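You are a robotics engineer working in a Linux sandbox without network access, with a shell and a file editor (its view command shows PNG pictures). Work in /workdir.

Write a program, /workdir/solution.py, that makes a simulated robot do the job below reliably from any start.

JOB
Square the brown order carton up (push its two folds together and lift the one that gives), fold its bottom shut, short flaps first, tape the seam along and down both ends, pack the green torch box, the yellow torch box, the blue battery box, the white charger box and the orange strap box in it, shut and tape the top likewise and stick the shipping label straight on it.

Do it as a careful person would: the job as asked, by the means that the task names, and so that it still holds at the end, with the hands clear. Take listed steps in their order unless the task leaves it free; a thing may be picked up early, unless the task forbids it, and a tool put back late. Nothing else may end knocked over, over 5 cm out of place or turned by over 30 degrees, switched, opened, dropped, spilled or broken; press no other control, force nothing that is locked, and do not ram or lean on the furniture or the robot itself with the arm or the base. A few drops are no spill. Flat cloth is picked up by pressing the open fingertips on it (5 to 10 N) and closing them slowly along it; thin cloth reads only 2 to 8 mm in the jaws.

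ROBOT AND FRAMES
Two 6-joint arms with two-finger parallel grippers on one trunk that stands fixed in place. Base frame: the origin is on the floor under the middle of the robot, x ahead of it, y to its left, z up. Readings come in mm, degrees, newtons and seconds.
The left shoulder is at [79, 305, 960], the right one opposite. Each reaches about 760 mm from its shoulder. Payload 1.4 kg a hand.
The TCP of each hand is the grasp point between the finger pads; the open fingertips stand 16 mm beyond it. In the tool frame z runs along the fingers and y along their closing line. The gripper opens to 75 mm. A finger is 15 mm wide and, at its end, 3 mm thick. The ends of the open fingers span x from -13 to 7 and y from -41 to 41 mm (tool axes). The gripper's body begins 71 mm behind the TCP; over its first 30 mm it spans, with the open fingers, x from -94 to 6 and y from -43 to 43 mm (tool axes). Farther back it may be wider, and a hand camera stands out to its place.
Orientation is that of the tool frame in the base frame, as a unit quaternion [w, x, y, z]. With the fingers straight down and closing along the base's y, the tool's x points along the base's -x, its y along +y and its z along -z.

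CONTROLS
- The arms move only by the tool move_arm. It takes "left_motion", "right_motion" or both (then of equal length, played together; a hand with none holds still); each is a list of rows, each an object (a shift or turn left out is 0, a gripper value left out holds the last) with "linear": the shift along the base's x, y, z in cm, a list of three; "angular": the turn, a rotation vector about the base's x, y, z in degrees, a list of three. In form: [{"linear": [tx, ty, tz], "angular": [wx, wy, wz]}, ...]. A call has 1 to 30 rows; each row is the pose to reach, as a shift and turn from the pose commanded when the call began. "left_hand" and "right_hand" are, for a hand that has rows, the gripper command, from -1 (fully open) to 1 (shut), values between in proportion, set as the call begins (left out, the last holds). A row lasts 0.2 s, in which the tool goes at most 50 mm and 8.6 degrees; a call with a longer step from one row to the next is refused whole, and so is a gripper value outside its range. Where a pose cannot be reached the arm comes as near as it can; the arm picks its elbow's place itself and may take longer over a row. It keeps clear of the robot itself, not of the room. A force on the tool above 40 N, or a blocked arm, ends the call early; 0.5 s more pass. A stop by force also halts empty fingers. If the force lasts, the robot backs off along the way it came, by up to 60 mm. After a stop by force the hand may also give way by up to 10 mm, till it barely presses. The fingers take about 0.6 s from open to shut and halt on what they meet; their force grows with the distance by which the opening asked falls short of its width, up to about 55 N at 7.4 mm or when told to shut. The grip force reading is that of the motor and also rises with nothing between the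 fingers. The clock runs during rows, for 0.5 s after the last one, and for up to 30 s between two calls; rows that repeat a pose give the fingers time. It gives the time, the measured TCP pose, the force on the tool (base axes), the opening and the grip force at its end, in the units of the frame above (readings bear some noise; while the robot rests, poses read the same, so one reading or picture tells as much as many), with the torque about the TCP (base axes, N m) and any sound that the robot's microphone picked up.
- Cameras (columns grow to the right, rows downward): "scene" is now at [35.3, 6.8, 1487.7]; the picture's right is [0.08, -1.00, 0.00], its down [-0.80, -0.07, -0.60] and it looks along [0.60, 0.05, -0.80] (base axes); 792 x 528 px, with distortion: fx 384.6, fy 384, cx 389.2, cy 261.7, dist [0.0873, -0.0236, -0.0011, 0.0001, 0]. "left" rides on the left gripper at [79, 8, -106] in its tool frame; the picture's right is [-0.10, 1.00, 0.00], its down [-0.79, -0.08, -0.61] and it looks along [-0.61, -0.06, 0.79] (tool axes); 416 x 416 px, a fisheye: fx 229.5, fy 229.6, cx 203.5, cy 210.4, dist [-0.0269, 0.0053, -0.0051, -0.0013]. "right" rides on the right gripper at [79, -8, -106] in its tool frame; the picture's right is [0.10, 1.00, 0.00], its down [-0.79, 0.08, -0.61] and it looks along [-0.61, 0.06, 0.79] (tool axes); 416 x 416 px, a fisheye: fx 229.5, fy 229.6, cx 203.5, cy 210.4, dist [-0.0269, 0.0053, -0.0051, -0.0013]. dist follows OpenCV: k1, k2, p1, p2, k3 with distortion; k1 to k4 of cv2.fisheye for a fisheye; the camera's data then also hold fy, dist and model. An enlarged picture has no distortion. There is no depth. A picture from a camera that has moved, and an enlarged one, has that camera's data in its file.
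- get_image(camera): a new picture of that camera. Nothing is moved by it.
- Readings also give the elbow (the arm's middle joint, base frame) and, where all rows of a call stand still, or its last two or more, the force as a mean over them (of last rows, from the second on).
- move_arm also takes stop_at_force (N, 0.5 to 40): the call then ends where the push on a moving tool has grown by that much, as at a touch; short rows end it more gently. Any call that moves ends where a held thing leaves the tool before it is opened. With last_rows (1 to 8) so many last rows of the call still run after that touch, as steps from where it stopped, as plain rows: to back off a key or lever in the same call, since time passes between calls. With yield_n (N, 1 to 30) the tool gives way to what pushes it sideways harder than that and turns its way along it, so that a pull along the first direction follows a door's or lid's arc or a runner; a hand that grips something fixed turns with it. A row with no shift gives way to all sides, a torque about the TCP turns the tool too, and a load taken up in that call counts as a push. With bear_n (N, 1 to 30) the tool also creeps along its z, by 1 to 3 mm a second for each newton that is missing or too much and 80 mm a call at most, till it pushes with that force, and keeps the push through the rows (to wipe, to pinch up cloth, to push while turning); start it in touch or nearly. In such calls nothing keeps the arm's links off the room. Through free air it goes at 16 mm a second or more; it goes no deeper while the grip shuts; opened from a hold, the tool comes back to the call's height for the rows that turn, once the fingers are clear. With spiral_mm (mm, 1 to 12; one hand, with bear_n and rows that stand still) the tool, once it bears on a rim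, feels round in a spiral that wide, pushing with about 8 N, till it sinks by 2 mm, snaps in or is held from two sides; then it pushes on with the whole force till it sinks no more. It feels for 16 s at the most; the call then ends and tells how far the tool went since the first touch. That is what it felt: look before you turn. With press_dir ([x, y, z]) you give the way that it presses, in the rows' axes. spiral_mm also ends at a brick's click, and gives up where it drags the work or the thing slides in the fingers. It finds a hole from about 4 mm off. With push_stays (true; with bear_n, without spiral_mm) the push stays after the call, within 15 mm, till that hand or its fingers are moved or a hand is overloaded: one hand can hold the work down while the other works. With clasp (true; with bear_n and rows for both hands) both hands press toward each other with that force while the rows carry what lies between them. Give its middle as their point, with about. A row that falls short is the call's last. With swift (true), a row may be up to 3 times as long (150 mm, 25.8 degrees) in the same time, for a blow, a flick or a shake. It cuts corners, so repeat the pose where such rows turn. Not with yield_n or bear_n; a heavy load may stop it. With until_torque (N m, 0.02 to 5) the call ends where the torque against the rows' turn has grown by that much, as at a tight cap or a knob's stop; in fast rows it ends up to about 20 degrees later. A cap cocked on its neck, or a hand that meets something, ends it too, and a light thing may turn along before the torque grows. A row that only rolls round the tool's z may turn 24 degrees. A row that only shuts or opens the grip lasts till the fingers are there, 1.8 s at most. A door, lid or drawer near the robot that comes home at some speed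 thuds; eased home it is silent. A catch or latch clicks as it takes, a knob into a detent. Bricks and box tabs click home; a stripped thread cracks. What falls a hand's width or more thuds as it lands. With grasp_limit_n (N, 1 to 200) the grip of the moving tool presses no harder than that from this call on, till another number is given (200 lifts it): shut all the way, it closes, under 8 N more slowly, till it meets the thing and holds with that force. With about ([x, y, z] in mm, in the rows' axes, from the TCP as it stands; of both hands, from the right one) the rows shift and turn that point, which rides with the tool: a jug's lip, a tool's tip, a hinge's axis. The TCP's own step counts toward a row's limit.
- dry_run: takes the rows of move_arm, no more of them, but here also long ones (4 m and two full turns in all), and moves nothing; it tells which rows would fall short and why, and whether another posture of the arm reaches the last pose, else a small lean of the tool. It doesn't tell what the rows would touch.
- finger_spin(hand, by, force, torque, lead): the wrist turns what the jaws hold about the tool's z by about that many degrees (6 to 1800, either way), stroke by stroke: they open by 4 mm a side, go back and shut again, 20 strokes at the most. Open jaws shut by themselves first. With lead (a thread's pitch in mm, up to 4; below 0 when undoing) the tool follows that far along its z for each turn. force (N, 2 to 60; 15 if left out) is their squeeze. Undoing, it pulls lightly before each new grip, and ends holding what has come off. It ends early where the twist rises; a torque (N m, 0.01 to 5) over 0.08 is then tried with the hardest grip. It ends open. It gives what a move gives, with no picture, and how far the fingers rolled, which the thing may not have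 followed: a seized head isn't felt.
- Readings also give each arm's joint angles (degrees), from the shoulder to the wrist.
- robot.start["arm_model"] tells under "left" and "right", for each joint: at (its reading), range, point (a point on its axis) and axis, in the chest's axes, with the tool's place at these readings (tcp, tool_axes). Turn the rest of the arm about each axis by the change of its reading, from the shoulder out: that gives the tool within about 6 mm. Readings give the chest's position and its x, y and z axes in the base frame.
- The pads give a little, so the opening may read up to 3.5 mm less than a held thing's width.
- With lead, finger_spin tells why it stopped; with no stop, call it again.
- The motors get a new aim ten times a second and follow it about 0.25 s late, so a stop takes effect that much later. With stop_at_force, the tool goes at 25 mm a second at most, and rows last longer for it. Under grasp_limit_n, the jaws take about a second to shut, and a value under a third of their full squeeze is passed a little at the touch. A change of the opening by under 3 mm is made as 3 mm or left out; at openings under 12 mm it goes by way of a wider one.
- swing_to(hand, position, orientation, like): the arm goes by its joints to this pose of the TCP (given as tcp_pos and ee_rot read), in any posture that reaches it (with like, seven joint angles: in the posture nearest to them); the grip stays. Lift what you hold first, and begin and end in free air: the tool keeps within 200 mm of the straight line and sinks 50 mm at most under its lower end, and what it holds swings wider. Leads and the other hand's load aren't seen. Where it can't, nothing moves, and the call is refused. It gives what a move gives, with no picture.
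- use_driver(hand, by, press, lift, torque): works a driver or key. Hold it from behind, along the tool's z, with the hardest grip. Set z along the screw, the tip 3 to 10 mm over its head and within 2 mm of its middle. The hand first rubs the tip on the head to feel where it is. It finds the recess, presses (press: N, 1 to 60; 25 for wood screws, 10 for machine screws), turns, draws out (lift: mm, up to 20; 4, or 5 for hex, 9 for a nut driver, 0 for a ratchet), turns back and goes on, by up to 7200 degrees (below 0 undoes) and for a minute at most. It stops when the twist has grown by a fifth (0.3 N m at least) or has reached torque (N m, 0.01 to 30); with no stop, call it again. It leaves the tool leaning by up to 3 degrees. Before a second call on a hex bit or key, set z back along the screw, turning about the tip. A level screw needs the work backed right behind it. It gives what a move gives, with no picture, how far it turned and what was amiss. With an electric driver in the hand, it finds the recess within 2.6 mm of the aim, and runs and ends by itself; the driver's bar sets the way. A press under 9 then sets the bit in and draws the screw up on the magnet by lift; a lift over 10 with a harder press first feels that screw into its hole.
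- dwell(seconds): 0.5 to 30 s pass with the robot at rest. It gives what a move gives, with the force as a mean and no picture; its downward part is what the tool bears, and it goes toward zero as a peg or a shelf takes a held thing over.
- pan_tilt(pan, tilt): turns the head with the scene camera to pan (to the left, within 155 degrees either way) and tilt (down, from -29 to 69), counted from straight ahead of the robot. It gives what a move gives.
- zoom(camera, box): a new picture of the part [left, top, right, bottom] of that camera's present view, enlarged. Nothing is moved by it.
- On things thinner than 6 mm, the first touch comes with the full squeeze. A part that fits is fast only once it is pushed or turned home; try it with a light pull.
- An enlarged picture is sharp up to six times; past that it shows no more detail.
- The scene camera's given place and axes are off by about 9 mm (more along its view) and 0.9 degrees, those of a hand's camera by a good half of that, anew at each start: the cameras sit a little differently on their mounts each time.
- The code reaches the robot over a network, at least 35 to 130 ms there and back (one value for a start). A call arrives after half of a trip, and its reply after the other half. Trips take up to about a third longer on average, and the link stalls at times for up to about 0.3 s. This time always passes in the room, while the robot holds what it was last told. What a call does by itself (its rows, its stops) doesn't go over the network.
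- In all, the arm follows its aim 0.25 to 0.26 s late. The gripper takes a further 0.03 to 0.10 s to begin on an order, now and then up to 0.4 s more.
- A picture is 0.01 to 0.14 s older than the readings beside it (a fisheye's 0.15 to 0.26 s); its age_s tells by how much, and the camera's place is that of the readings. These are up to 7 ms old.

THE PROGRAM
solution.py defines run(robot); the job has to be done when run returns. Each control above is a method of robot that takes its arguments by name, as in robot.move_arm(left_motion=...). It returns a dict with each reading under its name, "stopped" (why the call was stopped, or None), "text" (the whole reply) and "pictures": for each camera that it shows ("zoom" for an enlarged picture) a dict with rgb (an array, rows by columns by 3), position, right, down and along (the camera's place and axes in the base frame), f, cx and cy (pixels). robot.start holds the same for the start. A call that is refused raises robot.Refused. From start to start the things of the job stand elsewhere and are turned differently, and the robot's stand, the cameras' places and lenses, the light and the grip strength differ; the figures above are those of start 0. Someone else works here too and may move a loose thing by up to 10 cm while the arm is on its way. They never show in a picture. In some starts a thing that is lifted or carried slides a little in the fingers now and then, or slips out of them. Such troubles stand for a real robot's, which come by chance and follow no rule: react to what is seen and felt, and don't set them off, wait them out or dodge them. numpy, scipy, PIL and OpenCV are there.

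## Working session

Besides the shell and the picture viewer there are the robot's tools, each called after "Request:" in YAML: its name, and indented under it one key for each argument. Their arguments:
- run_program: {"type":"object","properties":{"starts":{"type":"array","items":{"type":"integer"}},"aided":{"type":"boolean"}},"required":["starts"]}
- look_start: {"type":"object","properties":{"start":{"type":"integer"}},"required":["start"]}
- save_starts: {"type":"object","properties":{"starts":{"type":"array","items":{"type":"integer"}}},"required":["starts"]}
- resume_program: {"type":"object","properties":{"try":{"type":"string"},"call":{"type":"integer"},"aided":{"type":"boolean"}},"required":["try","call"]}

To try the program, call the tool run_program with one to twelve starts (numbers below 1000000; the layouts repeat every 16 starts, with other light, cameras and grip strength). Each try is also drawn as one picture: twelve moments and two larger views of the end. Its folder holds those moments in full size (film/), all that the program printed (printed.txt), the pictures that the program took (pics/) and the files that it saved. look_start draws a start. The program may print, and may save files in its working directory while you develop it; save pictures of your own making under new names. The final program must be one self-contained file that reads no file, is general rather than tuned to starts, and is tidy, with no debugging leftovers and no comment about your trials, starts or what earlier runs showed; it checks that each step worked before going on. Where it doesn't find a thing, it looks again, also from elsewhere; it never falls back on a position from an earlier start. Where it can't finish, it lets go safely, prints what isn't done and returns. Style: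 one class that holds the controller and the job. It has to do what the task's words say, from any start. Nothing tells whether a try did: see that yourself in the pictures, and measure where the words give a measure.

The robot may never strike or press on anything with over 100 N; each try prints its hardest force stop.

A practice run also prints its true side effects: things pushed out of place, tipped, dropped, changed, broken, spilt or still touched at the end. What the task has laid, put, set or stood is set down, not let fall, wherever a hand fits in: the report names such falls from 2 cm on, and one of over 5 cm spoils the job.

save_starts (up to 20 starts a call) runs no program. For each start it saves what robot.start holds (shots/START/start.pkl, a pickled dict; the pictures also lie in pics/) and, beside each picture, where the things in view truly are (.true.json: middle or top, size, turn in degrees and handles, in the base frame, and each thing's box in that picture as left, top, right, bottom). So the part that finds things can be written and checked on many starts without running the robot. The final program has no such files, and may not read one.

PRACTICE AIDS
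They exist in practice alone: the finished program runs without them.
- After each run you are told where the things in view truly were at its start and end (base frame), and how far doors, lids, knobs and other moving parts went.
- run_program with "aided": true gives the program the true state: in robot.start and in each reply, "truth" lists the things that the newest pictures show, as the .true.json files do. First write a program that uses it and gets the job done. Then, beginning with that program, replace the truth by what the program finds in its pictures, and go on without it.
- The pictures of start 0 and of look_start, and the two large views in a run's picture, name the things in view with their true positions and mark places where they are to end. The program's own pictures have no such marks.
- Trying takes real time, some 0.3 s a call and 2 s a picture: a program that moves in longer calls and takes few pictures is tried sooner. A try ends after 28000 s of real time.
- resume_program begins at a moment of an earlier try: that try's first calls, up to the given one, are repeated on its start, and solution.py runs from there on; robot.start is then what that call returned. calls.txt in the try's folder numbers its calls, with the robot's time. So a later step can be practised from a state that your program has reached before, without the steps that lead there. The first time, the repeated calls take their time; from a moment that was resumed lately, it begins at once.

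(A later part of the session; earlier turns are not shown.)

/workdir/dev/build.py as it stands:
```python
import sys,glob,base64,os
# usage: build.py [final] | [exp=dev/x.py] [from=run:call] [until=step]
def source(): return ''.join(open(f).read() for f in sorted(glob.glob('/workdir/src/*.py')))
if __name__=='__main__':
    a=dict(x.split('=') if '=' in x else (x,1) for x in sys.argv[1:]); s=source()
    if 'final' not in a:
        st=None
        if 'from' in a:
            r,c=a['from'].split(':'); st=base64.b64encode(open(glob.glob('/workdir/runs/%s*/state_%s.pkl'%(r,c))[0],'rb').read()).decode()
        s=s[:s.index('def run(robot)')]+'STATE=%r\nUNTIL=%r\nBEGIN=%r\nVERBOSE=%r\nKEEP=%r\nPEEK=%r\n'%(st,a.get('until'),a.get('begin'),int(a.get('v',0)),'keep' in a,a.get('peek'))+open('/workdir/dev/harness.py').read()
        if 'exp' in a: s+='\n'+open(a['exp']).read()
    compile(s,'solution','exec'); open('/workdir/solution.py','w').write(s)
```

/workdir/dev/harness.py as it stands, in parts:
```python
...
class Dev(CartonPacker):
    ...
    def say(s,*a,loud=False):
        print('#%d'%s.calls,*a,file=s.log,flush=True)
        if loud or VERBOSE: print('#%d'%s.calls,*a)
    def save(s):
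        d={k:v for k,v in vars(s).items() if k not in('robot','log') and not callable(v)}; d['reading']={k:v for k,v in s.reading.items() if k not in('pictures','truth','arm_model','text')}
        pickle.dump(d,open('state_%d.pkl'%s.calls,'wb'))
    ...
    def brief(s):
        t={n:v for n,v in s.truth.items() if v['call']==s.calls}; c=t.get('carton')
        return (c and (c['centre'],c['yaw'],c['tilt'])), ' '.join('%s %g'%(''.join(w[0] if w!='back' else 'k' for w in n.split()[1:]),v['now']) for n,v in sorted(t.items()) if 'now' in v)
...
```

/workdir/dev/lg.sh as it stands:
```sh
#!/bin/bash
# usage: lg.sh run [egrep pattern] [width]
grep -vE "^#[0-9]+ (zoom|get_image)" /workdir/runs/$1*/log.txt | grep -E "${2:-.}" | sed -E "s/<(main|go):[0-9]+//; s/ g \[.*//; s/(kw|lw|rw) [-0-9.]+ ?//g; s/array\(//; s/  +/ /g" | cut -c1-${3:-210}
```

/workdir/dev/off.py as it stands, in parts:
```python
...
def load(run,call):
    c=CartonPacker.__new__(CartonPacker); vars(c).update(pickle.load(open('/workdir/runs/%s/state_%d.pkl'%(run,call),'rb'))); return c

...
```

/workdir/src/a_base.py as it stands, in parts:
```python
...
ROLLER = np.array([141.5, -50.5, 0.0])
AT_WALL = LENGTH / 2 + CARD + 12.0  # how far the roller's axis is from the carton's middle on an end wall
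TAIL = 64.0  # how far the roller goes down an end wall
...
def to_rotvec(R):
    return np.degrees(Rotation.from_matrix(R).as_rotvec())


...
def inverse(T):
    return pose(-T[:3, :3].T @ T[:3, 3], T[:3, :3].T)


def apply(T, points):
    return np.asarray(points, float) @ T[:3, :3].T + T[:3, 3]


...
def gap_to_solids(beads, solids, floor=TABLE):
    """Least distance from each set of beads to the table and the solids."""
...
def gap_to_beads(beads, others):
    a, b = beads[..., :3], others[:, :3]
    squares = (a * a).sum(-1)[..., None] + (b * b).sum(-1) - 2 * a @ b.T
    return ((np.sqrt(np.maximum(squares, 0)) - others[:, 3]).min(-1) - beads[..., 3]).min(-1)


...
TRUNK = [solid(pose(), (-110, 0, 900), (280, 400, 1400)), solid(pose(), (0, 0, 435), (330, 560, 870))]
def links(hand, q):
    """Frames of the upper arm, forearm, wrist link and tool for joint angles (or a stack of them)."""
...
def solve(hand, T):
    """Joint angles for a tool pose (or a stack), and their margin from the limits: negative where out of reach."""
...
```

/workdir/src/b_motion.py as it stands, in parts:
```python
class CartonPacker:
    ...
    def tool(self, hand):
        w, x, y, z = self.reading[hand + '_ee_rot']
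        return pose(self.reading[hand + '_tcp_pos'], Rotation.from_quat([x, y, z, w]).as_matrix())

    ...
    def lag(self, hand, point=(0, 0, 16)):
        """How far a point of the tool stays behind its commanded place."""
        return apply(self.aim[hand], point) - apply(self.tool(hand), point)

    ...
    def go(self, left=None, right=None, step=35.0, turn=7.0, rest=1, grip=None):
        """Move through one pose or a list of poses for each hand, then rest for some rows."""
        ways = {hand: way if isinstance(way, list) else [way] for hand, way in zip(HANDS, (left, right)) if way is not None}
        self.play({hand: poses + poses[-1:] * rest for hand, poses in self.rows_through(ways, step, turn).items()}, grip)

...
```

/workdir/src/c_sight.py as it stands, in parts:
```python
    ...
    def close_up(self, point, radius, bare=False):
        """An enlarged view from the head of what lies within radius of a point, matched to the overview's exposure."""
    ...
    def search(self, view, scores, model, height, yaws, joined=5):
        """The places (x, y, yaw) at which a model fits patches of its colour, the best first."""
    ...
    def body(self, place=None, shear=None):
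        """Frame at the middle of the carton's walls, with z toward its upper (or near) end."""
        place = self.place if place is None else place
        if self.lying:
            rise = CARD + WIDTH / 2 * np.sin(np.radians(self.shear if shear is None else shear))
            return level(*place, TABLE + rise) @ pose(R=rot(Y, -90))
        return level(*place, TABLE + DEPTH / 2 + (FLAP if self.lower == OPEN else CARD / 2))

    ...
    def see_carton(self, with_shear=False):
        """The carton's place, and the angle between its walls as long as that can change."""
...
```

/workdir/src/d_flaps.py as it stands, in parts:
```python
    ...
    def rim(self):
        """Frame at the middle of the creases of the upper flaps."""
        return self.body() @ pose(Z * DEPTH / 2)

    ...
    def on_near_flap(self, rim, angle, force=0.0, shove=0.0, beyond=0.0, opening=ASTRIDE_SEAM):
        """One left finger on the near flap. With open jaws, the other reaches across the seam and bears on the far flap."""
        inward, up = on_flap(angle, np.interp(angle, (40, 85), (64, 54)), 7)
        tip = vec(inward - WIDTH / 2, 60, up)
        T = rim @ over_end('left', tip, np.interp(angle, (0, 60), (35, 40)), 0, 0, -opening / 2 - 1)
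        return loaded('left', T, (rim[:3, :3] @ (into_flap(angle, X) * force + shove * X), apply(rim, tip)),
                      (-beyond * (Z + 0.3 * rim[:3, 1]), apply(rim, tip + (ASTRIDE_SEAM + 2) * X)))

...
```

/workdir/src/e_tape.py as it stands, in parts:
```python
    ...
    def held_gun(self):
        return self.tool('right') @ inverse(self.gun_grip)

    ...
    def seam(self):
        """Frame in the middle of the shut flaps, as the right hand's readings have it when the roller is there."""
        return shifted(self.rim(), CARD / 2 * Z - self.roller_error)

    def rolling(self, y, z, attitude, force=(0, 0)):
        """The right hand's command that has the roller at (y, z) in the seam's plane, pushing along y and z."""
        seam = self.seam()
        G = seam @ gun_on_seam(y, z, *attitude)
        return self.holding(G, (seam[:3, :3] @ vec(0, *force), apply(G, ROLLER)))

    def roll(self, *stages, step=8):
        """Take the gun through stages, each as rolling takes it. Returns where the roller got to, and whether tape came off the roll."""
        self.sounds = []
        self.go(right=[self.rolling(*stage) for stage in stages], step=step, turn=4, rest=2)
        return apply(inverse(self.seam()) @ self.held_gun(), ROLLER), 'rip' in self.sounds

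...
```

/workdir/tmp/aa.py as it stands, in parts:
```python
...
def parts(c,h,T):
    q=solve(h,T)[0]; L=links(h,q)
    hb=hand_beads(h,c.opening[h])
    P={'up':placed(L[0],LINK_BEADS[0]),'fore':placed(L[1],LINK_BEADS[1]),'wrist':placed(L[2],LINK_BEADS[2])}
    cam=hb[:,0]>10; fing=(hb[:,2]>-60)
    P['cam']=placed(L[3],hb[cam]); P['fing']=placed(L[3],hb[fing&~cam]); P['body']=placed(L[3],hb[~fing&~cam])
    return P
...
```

```bash
cd /workdir; cat > tmp/ab.py <<'E'
exec(open('dev/off.py').read())
for n in (179,180,181,182,200,201,221,222):
    c=load('147_start61',n); r=c.reading
    print(n,np.array(r['right_joint angles']),c.tool('right')[:3,3],np.array(r['right_ft_force']),'roller',apply(inverse(c.seam())@c.held_gun(),ROLLER),'left',c.tool('left')[:3,3],c.lag('left'))
c=load('147_start61',179); c.roller_error=load('147_start61',180).roller_error
for f in ((0,0),(6.5,0)):
    T=c.rolling(-AT_WALL,-TAIL,(-10,0,5),f); print(T[:3,3],solve('right',T))
E
python3 tmp/ab.py; bash dev/lg.sh 147_start61 'sight|see_carton' 130 | awk -F'#' '$2+0>=178'; python3 dev/picn.py 3 520 147_start61:179,199,200 147_start51:150
```

```text
179 [ 16.2 -13.8   0.  153.3 -59.5 113.9   6.8] [ 455.5 -250.  1065.8] [ 1.8 -0.6 -4.9] roller [   7.02 -196.18  -55.96] left [447.9  75.  934.4] [-12.42  24.16 -50.65]
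180 [ 28.9  -6.    0.  150.4 -59.  126.6   4.6] [ 453.3 -192.6 1031.6] [ 0.8  0.2 -3.2] roller [ -18.65 -149.79  -91.03] left [450.   64.8 951.5] [0. 0. 0.]
181 [ 29.   -6.    0.  150.4 -59.2 126.1   5.7] [ 453.7 -190.  1032.7] [ 0.1 -0.3 -3.1] roller [ -18.37 -143.7   -88.8 ] left [451.6  61.4 960.1] [-1.62  3.65 -8.94]
182 [ 28.9  -5.5   0.  151.4 -54.4 126.2   5.3] [ 448.4 -194.2 1004.5] [ 1.   0.3 -4.7] roller [ -39.6  -160.9  -116.75] left [451.2  60.4 960.2] [-1.21  4.69 -9.11]
200 [ 17.1 -14.8   0.  154.3 -59.6 115.    6.3] [ 450.6 -248.8 1064.6] [ 1.1  0.5 -4.2] roller [  -8.23 -195.3   -56.75] left [451.   60.4 960.6] [-1.05  4.7  -9.5 ]
201 [ 28.7  -3.7   0.  148.6 -61.3 123.8   8. ] [ 463.4 -178.7 1038.7] [-0.1 -1.  -3.4] roller [ -18.15 -122.36  -79.45] left [451.6  57.5 965.4] [0. 0. 0.]
221 [ 16.5 -12.4   0.  152.3 -59.8 114.8   6.4] [ 460.6 -249.6 1065.3] [ 0.8  0.4 -4. ] roller [  -1.09 -224.96  -55.43] left [452.1  56.  968.3] [-0.5   1.57 -3.  ]
222 [ 27.9  -0.6   0.  135.6 -41.6 119.   13.3] [ 495.1 -150.8 1037.7] [-0.2 -0.1 -3.2] roller [ -19.37 -121.51  -78.37] left [453.2  58.3 970. ] [0. 0. 0.]
[ 456.16 -191.67 1094.6 ] (array([ 28.82,  -7.82, 148.28, -68.66, 126.37,   4.16]), np.float64(19.342780446105976))
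[ 451.65 -162.46 1122.17] (array([ 30.5 ,  -8.04, 147.37, -72.61, 122.05,  12.38]), np.float64(15.386878119326198))
#178 see_carton [456.3 10. -5.6] 90.0 ('err', [ 5.3, 1.6, -0.8]), 0.4, 0)
#179 ROLL sight [ -2. -7.3 -10.8] ('centre err', [-16. , -2.3, 23. ]), 120.0, 107, 85, 86)
#199 see_carton [456. 9.6 -5.7] 90.0 ('err', [ 4.5, -2.9, -0.8]), -0.1, 91.9)
#200 ROLL sight [ -3.7 -6.3 -10.3] ('centre err', [-17.1, -3.3, 23.1]), 127.0, 108, 84, 85)
#220 see_carton [457.9 37.1 -4.2] 90.0 ('err', [ 4.4, -0.4, -0.8]), 0.1, 90.3)
#221 ROLL sight [-17.9 -7.1 -7.5] ('centre err', [-28.3, -3. , 24.6]), 98.0, 63, 88, 94)
```

View /workdir/tmp/s.png

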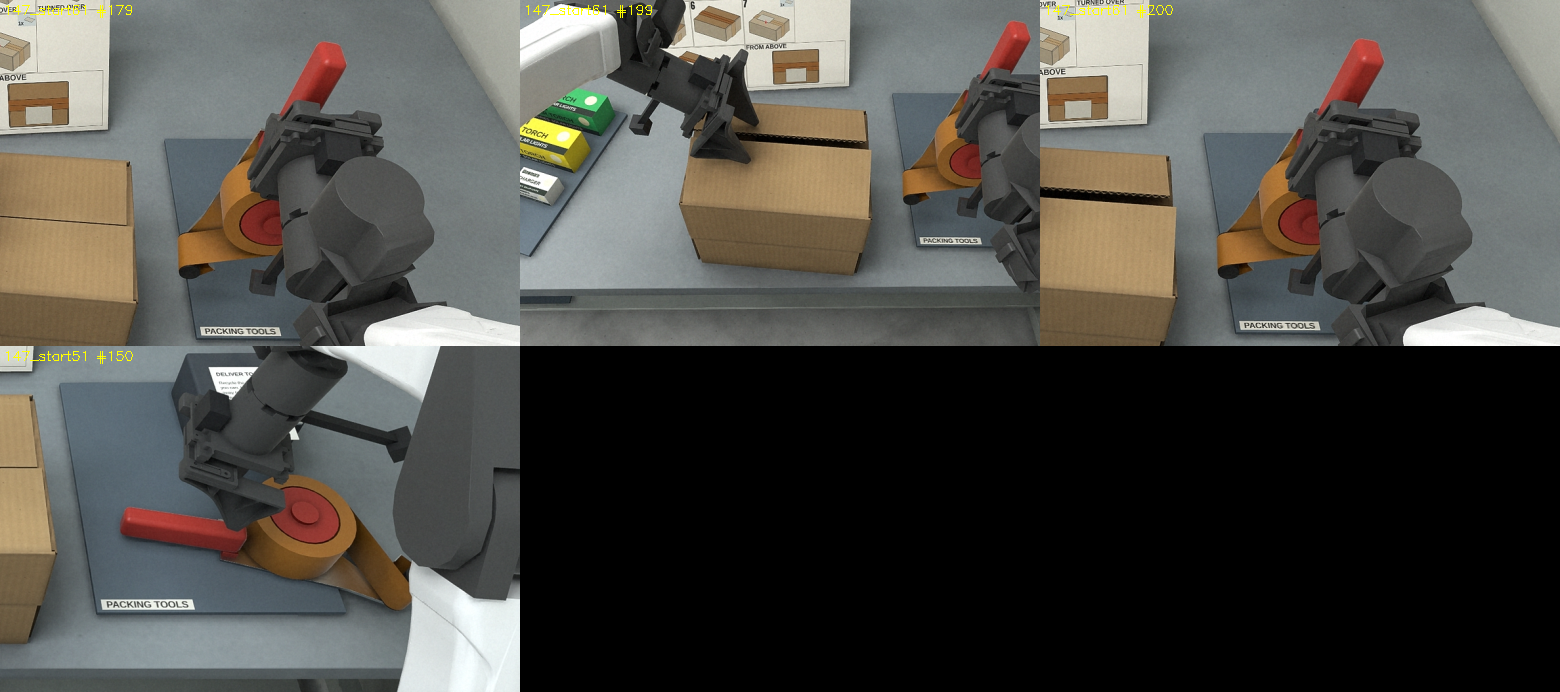

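```bash
cd /workdir; cat > dev/e95.py <<'E'
def main(c):
    low=(-10,0,5)
    for st in [(-AT_WALL-20,-TAIL,low),(-AT_WALL,-TAIL,low)]+[(-AT_WALL,-TAIL,low,(f,0)) for f in (2,4,5,6,6.5,6.5)]:
        o=c.roll(st); c.close_up(c.body()[:3,3],300)
        c.say(st[3:],o,c.lag('right'),to_rotvec(c.aim['right'][:3,:3]@c.tool('right')[:3,:3].T),solve('right',c.aim['right'])[0]-solve('right',c.tool('right'))[0],c.reading['right_ft_force'],c.brief()[0],c.lag('left'),loud=True)
E
python3 dev/build.py exp=dev/e95.py from=147_start61:179 keep; grep -c . runs/147_start61/calls.txt; sed -n 178,184p runs/147_start61/calls.txt
```

```text
235
178 291.4 s zoom
179 291.6 s zoom
180 296.5 s move_arm
181 297.3 s swing_to
182 298.2 s swing_to
183 300.2 s move_arm
184 306.3 s move_arm
```

Request:
resume_program:
  try: "147_start61"
  call: 179
  aided: true

```text
start 61: the program ran to its end; ended at 301 s after 9 calls; force stops 0; side effects: od gun is still touched; od carton back bottom is still touched; od carton front bottom is still touched; picture: runs/148_start61/film.png
truly, at the start (base frame, mm): green torch box middle [682.0, 429.0, 776.0], turned -109.0 degrees; brown order carton inside top [452.0, 130.0, 833.0], turned -95.0 degrees; yellow torch box middle [597.0, 459.0, 776.0], turned -109.0 degrees; blue battery box middle [539.0, 534.0, 759.0], turned -109.0 degrees; white charger box middle [505.0, 436.0, 765.0], turned -109.0 degrees; orange strap box middle [456.0, 508.0, 760.0], turned -109.0 degrees; shipping label middle [628.0, -420.0, 823.0], turned -91.0 degrees; brown order carton back bottom flap middle [386.0, -45.0, 752.0], turned to 0.0 degrees (shut 90.0, open 0.0); brown order carton right bottom flap middle [387.0, -80.0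, 745.0], turned to -0.0 degrees (shut 90.0, open 0.0); brown order carton front bottom flap middle [401.0, 134.0, 742.0], turned to 0.0 degrees (shut 90.0, open 0.0); brown order carton left bottom flap middle [407.0, 169.0, 749.0], turned to 0.0 degrees (shut 90.0, open 0.0); brown order carton back wall middle [480.0, -52.0, 752.0], turned to 178.0 degrees (shut 90.0, open 0.0); brown order carton left wall middle [497.0, 162.0, 749.0], turned to 2.0 degrees (shut 90.0, open 0.0); brown order carton back top flap middle [573.0, -60.0, 752.0], turned to 0.0 degrees (shut 90.0, open 0.0); brown order carton front top flap middle [588.0, 119.0, 742.0], turned to 0.0 degrees (shut 90.0, open 0.0); brown order carton left top flap middle [587.0, 155.0, 749.0], turned to 0.0 degrees (shut 90.0, open 0.0)
truly, at the end (base frame, mm): brown order carton middle [360.0, 18.0, 879.0], turned -96.0 degrees; green torch box middle [682.0, 429.0, 776.0], turned -109.0 degrees; brown order carton inside top [451.0, 9.0, 921.0], turned -96.0 degrees; yellow torch box middle [597.0, 459.0, 776.0], turned -109.0 degrees; blue battery box middle [539.0, 534.0, 759.0], turned -109.0 degrees; white charger box middle [505.0, 436.0, 765.0], turned -109.0 degrees; orange strap box middle [456.0, 508.0, 760.0], turned -109.0 degrees; shipping label middle [628.0, -420.0, 823.0], turned -91.0 degrees; brown order carton left bottom flap middle [461.0, 93.0, 924.0], turned to 89.3 degrees (shut 90.0, open 0.0); brown order carton front bottom flap middle [402.0, 14.0, 945.0], turned to 67.4 degrees (shut 90.0, open 0.0); brown order carton back bottom flap middle [500.0, 11.0, 943.0], turned to 69.6 degrees (shut 90.0, open 0.0); red tape gun middle [441.0, -210.0, 926.0], turned 174.0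 degrees; brown order carton left wall middle [464.0, 139.0, 879.0], turned to 92.0 degrees (shut 90.0, open 0.0); brown order carton right wall middle [439.0, -114.0, 879.0], turned to 92.0 degrees (shut 90.0, open 0.0); brown order carton right bottom flap middle [442.0, -68.0, 924.0], turned to 89.2 degrees (shut 90.0, open 0.0); brown order carton back wall middle [543.0, 7.0, 879.0], turned to 88.0 degrees (shut 90.0, open 0.0)
truly, parts that move: brown order carton back bottom flap turns from 90 (shut) to 0 (open) degrees: 0 at the start, -14.7 to 90.3 on the way, 69.6 at the end; brown order carton right bottom flap turns from 90 (shut) to 0 (open) degrees: -0 at the start, -0 to 124.3 on the way, 89.2 at the end; brown order carton front bottom flap turns from 90 (shut) to 0 (open) degrees: 0 at the start, -11.1 to 90.3 on the way, 67.4 at the end; brown order carton left bottom flap turns from 90 (shut) to 0 (open) degrees: 0 at the start, 0 to 100.6 on the way, 89.3 at the end; brown order carton back wall turns from 90 (shut) to 0 (open) degrees: 178 at the start, 47.2 to 178 on the way, 88 at the end; brown order carton left wall turns from 90 (shut) to 0 (open) degrees: 2 at the start, 2 to 132.8 on the way, 92 at the end; brown order carton back top flap turns from 90 (shut) to 0 (open) degrees: 0 at the start, 0 to 9.7 on the way, 5.5 at the end; brown order carton front top flap turns from 90 (shut) to 0 (open) degrees: 0 at the start, -2.4 to 3.8 on the way, 1.7 at the end
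#181 () (array([   1.6, -158.7,  -61.3]), False) [ 0.3  0.9 37.3] [ 2.8 -6.3  0.2] [ 0.1 -1.2 -1.6 -4.1 -0.1 -0.1] [-0.8, -1.5, -4.3] ([360.0, 18.0, 879.0], -96.0, 90) [-12.4  24.4 -50.7]
#183 () (array([   1.8, -138. ,  -59.9]), False) [-0.3  1.3 34.8] [ 2.9 -6.1  0.2] [ 0.2 -0.9 -1.3 -4.8 -0.2 -0.4] [-1.4, -1.3, -3.6] ([360.0, 18.0, 879.0], -96.0, 90) [-12.4  24.4 -50.7]
#185 ((2, 0),) (array([   3.8, -129.4,  -55.4]), False) [-1.9  6.  40.2] [ 4.7 -7.   1.7] [ 0.3 -1.5 -1.3 -4.8 -1.2  1.3] [-0.3, -1.4, -3.5] ([360.0, 18.0, 879.0], -96.0, 90) [-12.4  24.4 -50.7]
#186 ! roll:1569<_roll:2193 ['stopped in row 4 (right hand): the arm was blocked; the commanded pose is now the measured one']
#188 FAILED RuntimeError('stopped in row 4 (right hand): the arm was blocked; the commanded pose is now the measured one') play:687<play:2123<go:736<roll:1569<_roll:2193<main:2216
#188 END step 5 t=301 cpu=1
```

```bash
cd /workdir; python3 dev/picn.py 2 780 148_start61:183,185; cp tmp/s.png tmp/s1.png; python3 - <<'E'
from PIL import Image
a=Image.open('/workdir/runs/148_start61/film.png'); w,h=a.size
b=a.crop((0,600,w,h)); c=Image.open('/workdir/tmp/s1.png'); o=Image.new('RGB',(max(w,c.size[0]),b.size[1]+c.size[1])); o.paste(c,(0,0)); o.paste(b,(0,c.size[1])); o.save('/workdir/tmp/s.png')
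E
```

```text
(no output)
```

View /workdir/tmp/s.png

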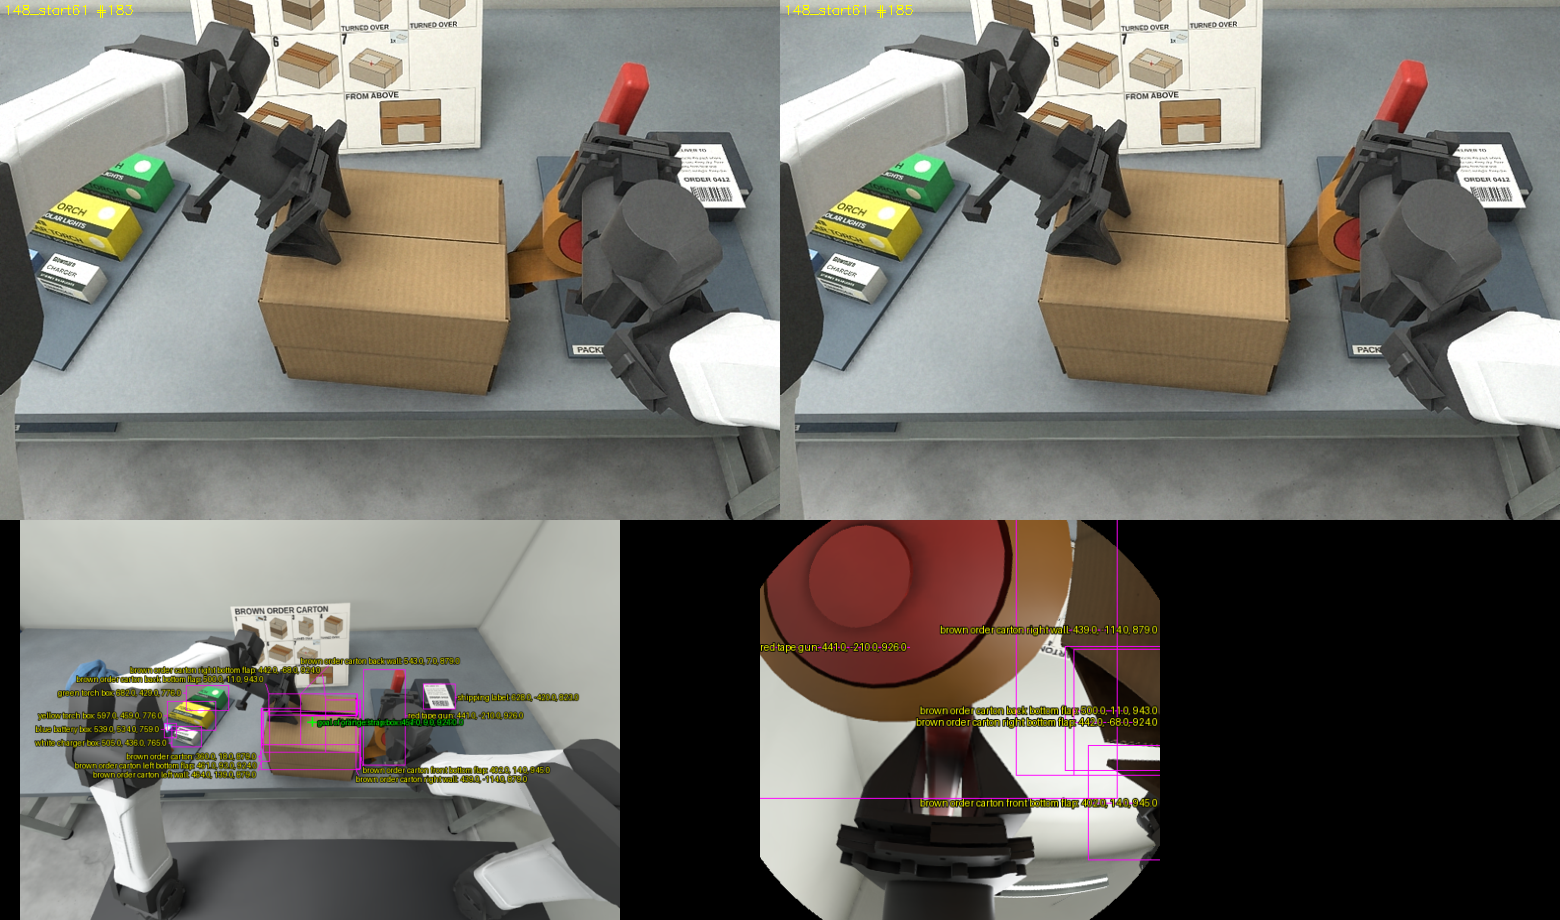

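```bash
cd /workdir; cat > dev/e95.py <<'E'
def main(c):
    low=(-10,0,5)
    for f in (2.3,2.6,2.9,3.2,3.5,3.8,4.1,4.4,4.8,5.2,5.6,6,6.5):
        c.go(right=c.rolling(-AT_WALL,-TAIL,low,(f,0)),rest=0)
        c.say(f,c.lag('right'),solve('right',c.aim['right'])[0],np.array(c.reading['right_joint angles']),c.reading['right_ft_force'],c.reading['right_moment'],c.reading['right_elbow'],loud=True)
    c.go(right=c.aim['right'],rest=10)
E
python3 dev/build.py exp=dev/e95.py from=148_start61:185; grep -h "was blocked" runs/*/log.txt | grep '!' | sed 's/#[0-9]* ! //; s/:[0-9]*//g; s/row [0-9]*//' | cut -c1-90 | sort | uniq -c
```

```text
      1 draw_nearer<main ['stopped in  (left hand) the arm was blocked (hand on something outside)
      1 push<fold_long_flap ['stopped in  (right hand) the arm was blocked; the commanded pose is 
      4 roll<_roll ['stopped in  (right hand) the arm was blocked; the commanded pose is now the m
      1 squeeze<main ['stopped in  (right hand) the arm was blocked (hand on something outside); t
      1 squeeze<main ['stopped in  (right hand) the arm was blocked; the commanded pose is now the
      5 squeeze<pop ['stopped in  (right hand) the arm was blocked (hand on something outside); th
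```

Request:
resume_program:
  try: "148_start61"
  call: 185
  aided: true

```text
start 61: the program ran to its end; ended at 306 s after 9 calls; force stops 0; side effects: od gun is still touched; od carton back bottom is still touched; od carton front bottom is still touched; picture: runs/149_start61/film.png
truly, at the start (base frame, mm): green torch box middle [682.0, 429.0, 776.0], turned -109.0 degrees; brown order carton inside top [452.0, 130.0, 833.0], turned -95.0 degrees; yellow torch box middle [597.0, 459.0, 776.0], turned -109.0 degrees; blue battery box middle [539.0, 534.0, 759.0], turned -109.0 degrees; white charger box middle [505.0, 436.0, 765.0], turned -109.0 degrees; orange strap box middle [456.0, 508.0, 760.0], turned -109.0 degrees; shipping label middle [628.0, -420.0, 823.0], turned -91.0 degrees; brown order carton back bottom flap middle [386.0, -45.0, 752.0], turned to 0.0 degrees (shut 90.0, open 0.0); brown order carton right bottom flap middle [387.0, -80.0, 745.0], turned to -0.0 degrees (shut 90.0, open 0.0); brown order carton front bottom flap middle [401.0, 134.0, 742.0], turned to 0.0 degrees (shut 90.0, open 0.0); brown order carton left bottom flap middle [407.0, 169.0, 749.0], turned to 0.0 degrees (shut 90.0, open 0.0); brown order carton back wall middle [480.0, -52.0, 752.0], turned to 178.0 degrees (shut 90.0, open 0.0); brown order carton left wall middle [497.0, 162.0, 749.0], turned to 2.0 degrees (shut 90.0, open 0.0); brown order carton back top flap middle [573.0, -60.0, 752.0], turned to 0.0 degrees (shut 90.0, open 0.0); brown order carton front top flap middle [588.0, 119.0, 742.0], turned to 0.0 degrees (shut 90.0, open 0.0); brown order carton left top flap middle [587.0, 155.0, 749.0], turned to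 0.0 degrees (shut 90.0, open 0.0)
truly, at the end (base frame, mm): brown order carton middle [359.0, 18.0, 879.0], turned -96.0 degrees; green torch box middle [682.0, 429.0, 776.0], turned -109.0 degrees; brown order carton inside top [450.0, 9.0, 921.0], turned -96.0 degrees; yellow torch box middle [597.0, 459.0, 776.0], turned -109.0 degrees; blue battery box middle [539.0, 534.0, 759.0], turned -109.0 degrees; white charger box middle [505.0, 436.0, 765.0], turned -109.0 degrees; shipping label middle [628.0, -420.0, 823.0], turned -91.0 degrees; brown order carton left bottom flap middle [460.0, 93.0, 924.0], turned to 89.3 degrees (shut 90.0, open 0.0); brown order carton front bottom flap middle [401.0, 14.0, 945.0], turned to 67.3 degrees (shut 90.0, open 0.0); brown order carton back bottom flap middle [500.0, 11.0, 943.0], turned to 68.9 degrees (shut 90.0, open 0.0); red tape gun middle [441.0, -209.0, 926.0], turned 175.0 degrees; brown order carton left wall middle [463.0, 139.0, 879.0], turned to 92.0 degrees (shut 90.0, open 0.0); brown order carton right wall middle [438.0, -114.0, 879.0], turned to 92.0 degrees (shut 90.0, open 0.0); brown order carton right bottom flap middle [441.0, -68.0, 924.0], turned to 89.2 degrees (shut 90.0, open 0.0); brown order carton back wall middle [542.0, 7.0, 879.0], turned to 88.0 degrees (shut 90.0, open 0.0); brown order carton left top flap middle [463.0, 139.0, 789.0], turned to -0.0 degrees (shut 90.0, open 0.0)
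truly, parts that move: brown order carton back bottom flap turns from 90 (shut) to 0 (open) degrees: 0 at the start, 0 to 90.3 on the way, 68.9 at the end; brown order carton right bottom flap turns from 90 (shut) to 0 (open) degrees: -0 at the start, -0 to 90 on the way, 89.2 at the end; brown order carton front bottom flap turns from 90 (shut) to 0 (open) degrees: 0 at the start, 0 to 90.3 on the way, 67.3 at the end; brown order carton left bottom flap turns from 90 (shut) to 0 (open) degrees: 0 at the start, 0 to 90 on the way, 89.3 at the end; brown order carton back wall turns from 90 (shut) to 0 (open) degrees: 178 at the start, 88 to 178 on the way, 88 at the end; brown order carton left wall turns from 90 (shut) to 0 (open) degrees: 2 at the start, 2 to 92 on the way, 92 at the end; brown order carton back top flap turns from 90 (shut) to 0 (open) degrees: 0 at the start, 0 to 0 on the way, 0 at the end; brown order carton front top flap turns from 90 (shut) to 0 (open) degrees: 0 at the start, 0 to 1.7 on the way, 1.7 at the end
#186 2.3 [-2.1  6.7 41.7] [ 29.4  -7.9 148.  -70.1 124.8   7.1] [ 29.1  -6.4   0.  149.4 -65.1 126.1   5.3] [-0.3, -1.4, -3.6] [-0.24, -0.01, 0.05] [52.1, -305.1, 1222.1]
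#187 2.6 [-2.3  8.1 42.8] [ 29.5  -7.9 147.9 -70.2 124.6   7.4] [ 29.1  -6.4   0.  149.3 -65.  126.1   5.3] [-0.7, -0.7, -5.1] [-0.23, -0.08, 0.08] [52.1, -305.1, 1222.1]
#188 2.9 [-2.5  9.1 43.9] [ 29.6  -7.9 147.9 -70.4 124.4   7.8] [ 29.1  -6.4   0.  149.3 -65.1 126.1   5.3] [-0.3, -1.2, -3.1] [-0.3, -0.06, 0.05] [52.1, -305.1, 1222.1]
#189 3.2 [-2.4 10.3 44.9] [ 29.6  -7.9 147.8 -70.6 124.2   8.2] [ 29.1  -6.6   0.  149.3 -64.7 126.    5.4] [0.3, -1.9, -4.7] [-0.32, -0.07, 0.04] [50.9, -304.8, 1222.0]
#190 ! main:2216 ['stopped in row 1 (right hand): the arm was blocked; the commanded pose is now the measured one']
#192 FAILED RuntimeError('stopped in row 1 (right hand): the arm was blocked; the commanded pose is now the measured one') play:687<play:2123<go:736<main:2216<run:2184
#192 END step 5 t=303 cpu=0
```

```bash
cd /workdir; cat > dev/e95.py <<'E'
def main(c):
    low=(-10,0,5)
    def attempt(tag,*moves):
        try:
            for st,k in moves:
                c.go(right=[c.rolling(*s) for s in st],turn=4,**k)
                c.say(tag,'ok',c.lag('right'),c.tool('right')[:3,3],c.reading['right_ft_force'],loud=True)
        except RuntimeError as e:
            c.go(right=c.rolling(-AT_WALL-30,-TAIL,low),step=15)
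            c.go(left=[c.on_near_flap(c.rim(), 90), c.on_near_flap(c.rim(), 90, 8, beyond=8)], step=12, rest=2); c.see_carton(); c.say(c.brief(),loud=True)
        c.go(right=c.rolling(-AT_WALL-30,-TAIL,low),step=15)
    W=-AT_WALL
    attempt('free hold',([(W-30,-TAIL,low)],dict(step=8,rest=20)))
    attempt('fast',([(W,-TAIL,low),(W,-TAIL,low,(6.5,0))],dict(step=25,rest=0)),([(W,-TAIL,low,(6.5,0))],dict(step=8,rest=3)),([(W,-TAIL,low,(6.5,0))],dict(step=8,rest=12)))
    attempt('rolling',([(W,-TAIL+15,low),(W,-TAIL,low,(6.5,0))],dict(step=8,rest=2)),([(W,-23,low,(6,0))],dict(step=8,rest=2)))
    attempt('plain',([(W,-TAIL,low),(W,-TAIL,low,(6.5,0))],dict(step=8,rest=2)))
E
python3 dev/build.py exp=dev/e95.py from=148_start61:185; grep -B2 -h "push.*was blocked" runs/*/log.txt | cut -c1-220
```

```text
#359 zoom close_up:766<locate:819 (([534.0, 5.0, 790.0], -89.0, 90), 'ktf 55.8 kw 90.4 ftf 30.7 lbf 89.7 ltf 87.6 lw 89.6 rtf 88.1 rw 89.6')
#359 see_carton [446.4   1.8   0.9] 90.0 ('err', array([ 4.4, -1.2,  0. ]), -0.0, 89.6)
#360 ! push:1188<fold_long_flap:1196 ['stopped in row 3 (right hand): the arm was blocked; the commanded pose is now the measured one']
```

Request:
resume_program:
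  try: "148_start61"
  call: 185
  aided: true

```text
start 61: the program ran to its end; ended at 338 s after 25 calls; force stops 0; side effects: od gun is still touched; od carton back bottom is still touched; od carton front bottom is still touched; picture: runs/150_start61/film.png
truly, at the start (base frame, mm): green torch box middle [682.0, 429.0, 776.0], turned -109.0 degrees; brown order carton inside top [452.0, 130.0, 833.0], turned -95.0 degrees; yellow torch box middle [597.0, 459.0, 776.0], turned -109.0 degrees; blue battery box middle [539.0, 534.0, 759.0], turned -109.0 degrees; white charger box middle [505.0, 436.0, 765.0], turned -109.0 degrees; orange strap box middle [456.0, 508.0, 760.0], turned -109.0 degrees; shipping label middle [628.0, -420.0, 823.0], turned -91.0 degrees; brown order carton back bottom flap middle [386.0, -45.0, 752.0], turned to 0.0 degrees (shut 90.0, open 0.0); brown order carton right bottom flap middle [387.0, -80.0, 745.0], turned to -0.0 degrees (shut 90.0, open 0.0); brown order carton front bottom flap middle [401.0, 134.0, 742.0], turned to 0.0 degrees (shut 90.0, open 0.0); brown order carton left bottom flap middle [407.0, 169.0, 749.0], turned to 0.0 degrees (shut 90.0, open 0.0); brown order carton back wall middle [480.0, -52.0, 752.0], turned to 178.0 degrees (shut 90.0, open 0.0); brown order carton left wall middle [497.0, 162.0, 749.0], turned to 2.0 degrees (shut 90.0, open 0.0); brown order carton back top flap middle [573.0, -60.0, 752.0], turned to 0.0 degrees (shut 90.0, open 0.0); brown order carton front top flap middle [588.0, 119.0, 742.0], turned to 0.0 degrees (shut 90.0, open 0.0); brown order carton left top flap middle [587.0, 155.0, 749.0], turned to 0.0 degrees (shut 90.0, open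 0.0)
truly, at the end (base frame, mm): brown order carton middle [359.0, 19.0, 879.0], turned -96.0 degrees; green torch box middle [682.0, 429.0, 776.0], turned -109.0 degrees; brown order carton inside top [450.0, 10.0, 921.0], turned -96.0 degrees; yellow torch box middle [597.0, 459.0, 776.0], turned -109.0 degrees; white charger box middle [505.0, 436.0, 765.0], turned -109.0 degrees; shipping label middle [628.0, -420.0, 823.0], turned -91.0 degrees; brown order carton left bottom flap middle [460.0, 93.0, 923.0], turned to 90.0 degrees (shut 90.0, open 0.0); brown order carton front bottom flap middle [405.0, 14.0, 927.0], turned to 90.3 degrees (shut 90.0, open 0.0); brown order carton back bottom flap middle [497.0, 11.0, 928.0], turned to 89.2 degrees (shut 90.0, open 0.0); red tape gun middle [461.0, -230.0, 977.0], turned 122.0 degrees; brown order carton left wall middle [463.0, 139.0, 879.0], turned to 92.0 degrees (shut 90.0, open 0.0); brown order carton back wall middle [542.0, 7.0, 879.0], turned to 88.1 degrees (shut 90.0, open 0.0); brown order carton right bottom flap middle [441.0, -68.0, 923.0], turned to 90.0 degrees (shut 90.0, open 0.0); brown order carton left top flap middle [463.0, 139.0, 789.0], turned to -0.0 degrees (shut 90.0, open 0.0); brown order carton front top flap middle [361.0, 18.0, 785.0], turned to 2.0 degrees (shut 90.0, open 0.0); brown order carton right wall middle [439.0, -114.0, 879.0], turned to 92.0 degrees (shut 90.0, open 0.0)
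truly, parts that move: brown order carton back bottom flap turns from 90 (shut) to 0 (open) degrees: 0 at the start, 0 to 90.3 on the way, 89.2 at the end; brown order carton right bottom flap turns from 90 (shut) to 0 (open) degrees: -0 at the start, -0 to 90 on the way, 90 at the end; brown order carton front bottom flap turns from 90 (shut) to 0 (open) degrees: 0 at the start, 0 to 90.3 on the way, 90.3 at the end; brown order carton left bottom flap turns from 90 (shut) to 0 (open) degrees: 0 at the start, 0 to 90 on the way, 90 at the end; brown order carton back wall turns from 90 (shut) to 0 (open) degrees: 178 at the start, 88 to 178 on the way, 88.1 at the end; brown order carton left wall turns from 90 (shut) to 0 (open) degrees: 2 at the start, 2 to 92 on the way, 92 at the end; brown order carton back top flap turns from 90 (shut) to 0 (open) degrees: 0 at the start, 0 to 0 on the way, 0 at the end; brown order carton front top flap turns from 90 (shut) to 0 (open) degrees: 0 at the start, 0 to 2 on the way, 2 at the end
#186 free hold ok [-1.4  0.4 35.4] [ 454.2 -222.2 1062.8] [0.4, -0.2, -4.7]
#188 ! attempt:2218<main:2226 ['stopped in row 6 (right hand): the arm was blocked; the commanded pose is now the measured one']
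#193 (([359.0, 18.0, 879.0], -96.0, 90), 'kbf 89.1 kw 88 fbf 90.2 ftf 1.9 lbf 89.9 ltf -0 lw 92 rbf 89.9')
#195 ! attempt:2218<main:2227 ['stopped in row 12 (right hand): the arm was blocked; the commanded pose is now the measured one']
#200 (([359.0, 19.0, 879.0], -96.0, 90), 'kbf 89.3 kw 88 fbf 90.3 ftf 2 lbf 90 ltf -0 lw 92 rbf 90')
#202 ! attempt:2218<main:2228 ['stopped in row 12 (right hand): the arm was blocked; the commanded pose is now the measured one']
#207 (([359.0, 19.0, 879.0], -96.0, 90), 'kbf 89.1 kw 88 fbf 90.3 ftf 2 lbf 90 ltf -0 lw 92 rbf 90')
#208 END step 5 t=335 cpu=1
```

```bash
cd /workdir; grep -l "push.*was blocked" runs/*/log.txt; grep -h -B3 -A3 "squeeze.*was blocked;" runs/*/log.txt | cut -c1-200; cat > tmp/ab.py <<'E'
exec(open('tmp/aa.py').read().split("if __name__")[0])
def show(tag,c,T):
    P=parts(c,'right',T); q=solve('right',T)[0]
    g={(a,b):round(float(gap_to_beads(P[a],P[b]))) for a,b in (('cam','fore'),('body','fore'),('cam','up'),('body','up'),('wrist','up'),('cam','wrist'))}
    print(tag,q.round(),list(g.values()),'trunk',{k:round(float(gap_to_solids(v,TRUNK,floor=0))) for k,v in P.items() if k in('up','fore')}, 'wrist', links('right',q)[2][:3,3].round())
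c=load('149_start61',189); show('blk aim',c,c.aim['right']); show('blk tool',c,c.tool('right'))
for s in (51,49,67,53):
    n=int(re.search(r'#(\d+) ROLL \(-140.5, -64.0\) \(6.5',open('runs/147_start%d/log.txt'%s).read()).group(1)); c=load('147_start%d'%s,n); show('%d aim'%s,c,c.aim['right'])
run=os.popen('grep -l "push.*was blocked" runs/*/log.txt').read().split('/')[1]; c=load(run,359); show(run,c,c.aim['right']); print(c.lag('right'),c.reading['right_ft_force'])
E
python3 tmp/ab.py
```

```text
runs/091_start9/log.txt
#71 squeeze:1975<main:1980 r p [498.3 -51.3 814.4] lag [-15.9 101.1  11.4] F [  2.8 -13.3   1. ] w 0.0 q [ 37  48  79  30 116  16]
#72 zoom close_up:822<squeeze:1977 (([451.0, 232.0, 760.0], -80.0, 6), 'kbf 0 ktf 0 kw 178 lbf 0 ltf 0 lw 2 rbf -0 rw 2')
#72 (22, 16, (25, 18)) 416.2 2.0 True [445.0, 267.0, 763.0]
#73 ! squeeze:1975<main:1980 ['stopped in row 5 (right hand): the arm was blocked; the commanded pose is now the measured one']
#73 FAILED RuntimeError('stopped in row 5 (right hand): the arm was blocked; the commanded pose is now the measured one') play:652<play:1884<go:686<go_both:689<squeeze:1975<main:1980
#73 END step 2 t=98 cpu=1
blk aim [ 30.  -8. 148. -71. 124.   8.] [82, 2, 259, 182, 114, 32] trunk {'up': 53, 'fore': 44} wrist [ 223. -207. 1073.]
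blk tool [ 29.  -7. 149. -65. 126.   5.] [81, 2, 245, 179, 109, 32] trunk {'up': 53, 'fore': 44} wrist [ 222. -210. 1064.]
51 aim [ 22.  -9. 149. -72. 109.  14.] [85, 2, 259, 177, 109, 32] trunk {'up': 53, 'fore': 46} wrist [ 228. -232. 1070.]
49 aim [ 21. -11. 150. -70. 106.  15.] [85, 1, 253, 174, 105, 32] trunk {'up': 53, 'fore': 46} wrist [ 222. -237. 1073.]
67 aim [ 23. -10. 150. -71. 111.  14.] [85, 2, 256, 175, 107, 32] trunk {'up': 53, 'fore': 46} wrist [ 224. -231. 1070.]
53 aim [ 23.  -3. 145. -73. 105.  15.] [85, 1, 272, 187, 121, 32] trunk {'up': 53, 'fore': 46} wrist [ 246. -221. 1068.]
091_start9 [ 23.  39.  81.  55.  46. -59.] [95, 2, 258, 217, 184, 32] trunk {'up': 53, 'fore': 155} wrist [ 455. -133. 1090.]
[-90.41  -1.74 -37.1 ] [9.8, -2.1, 6.8]
```

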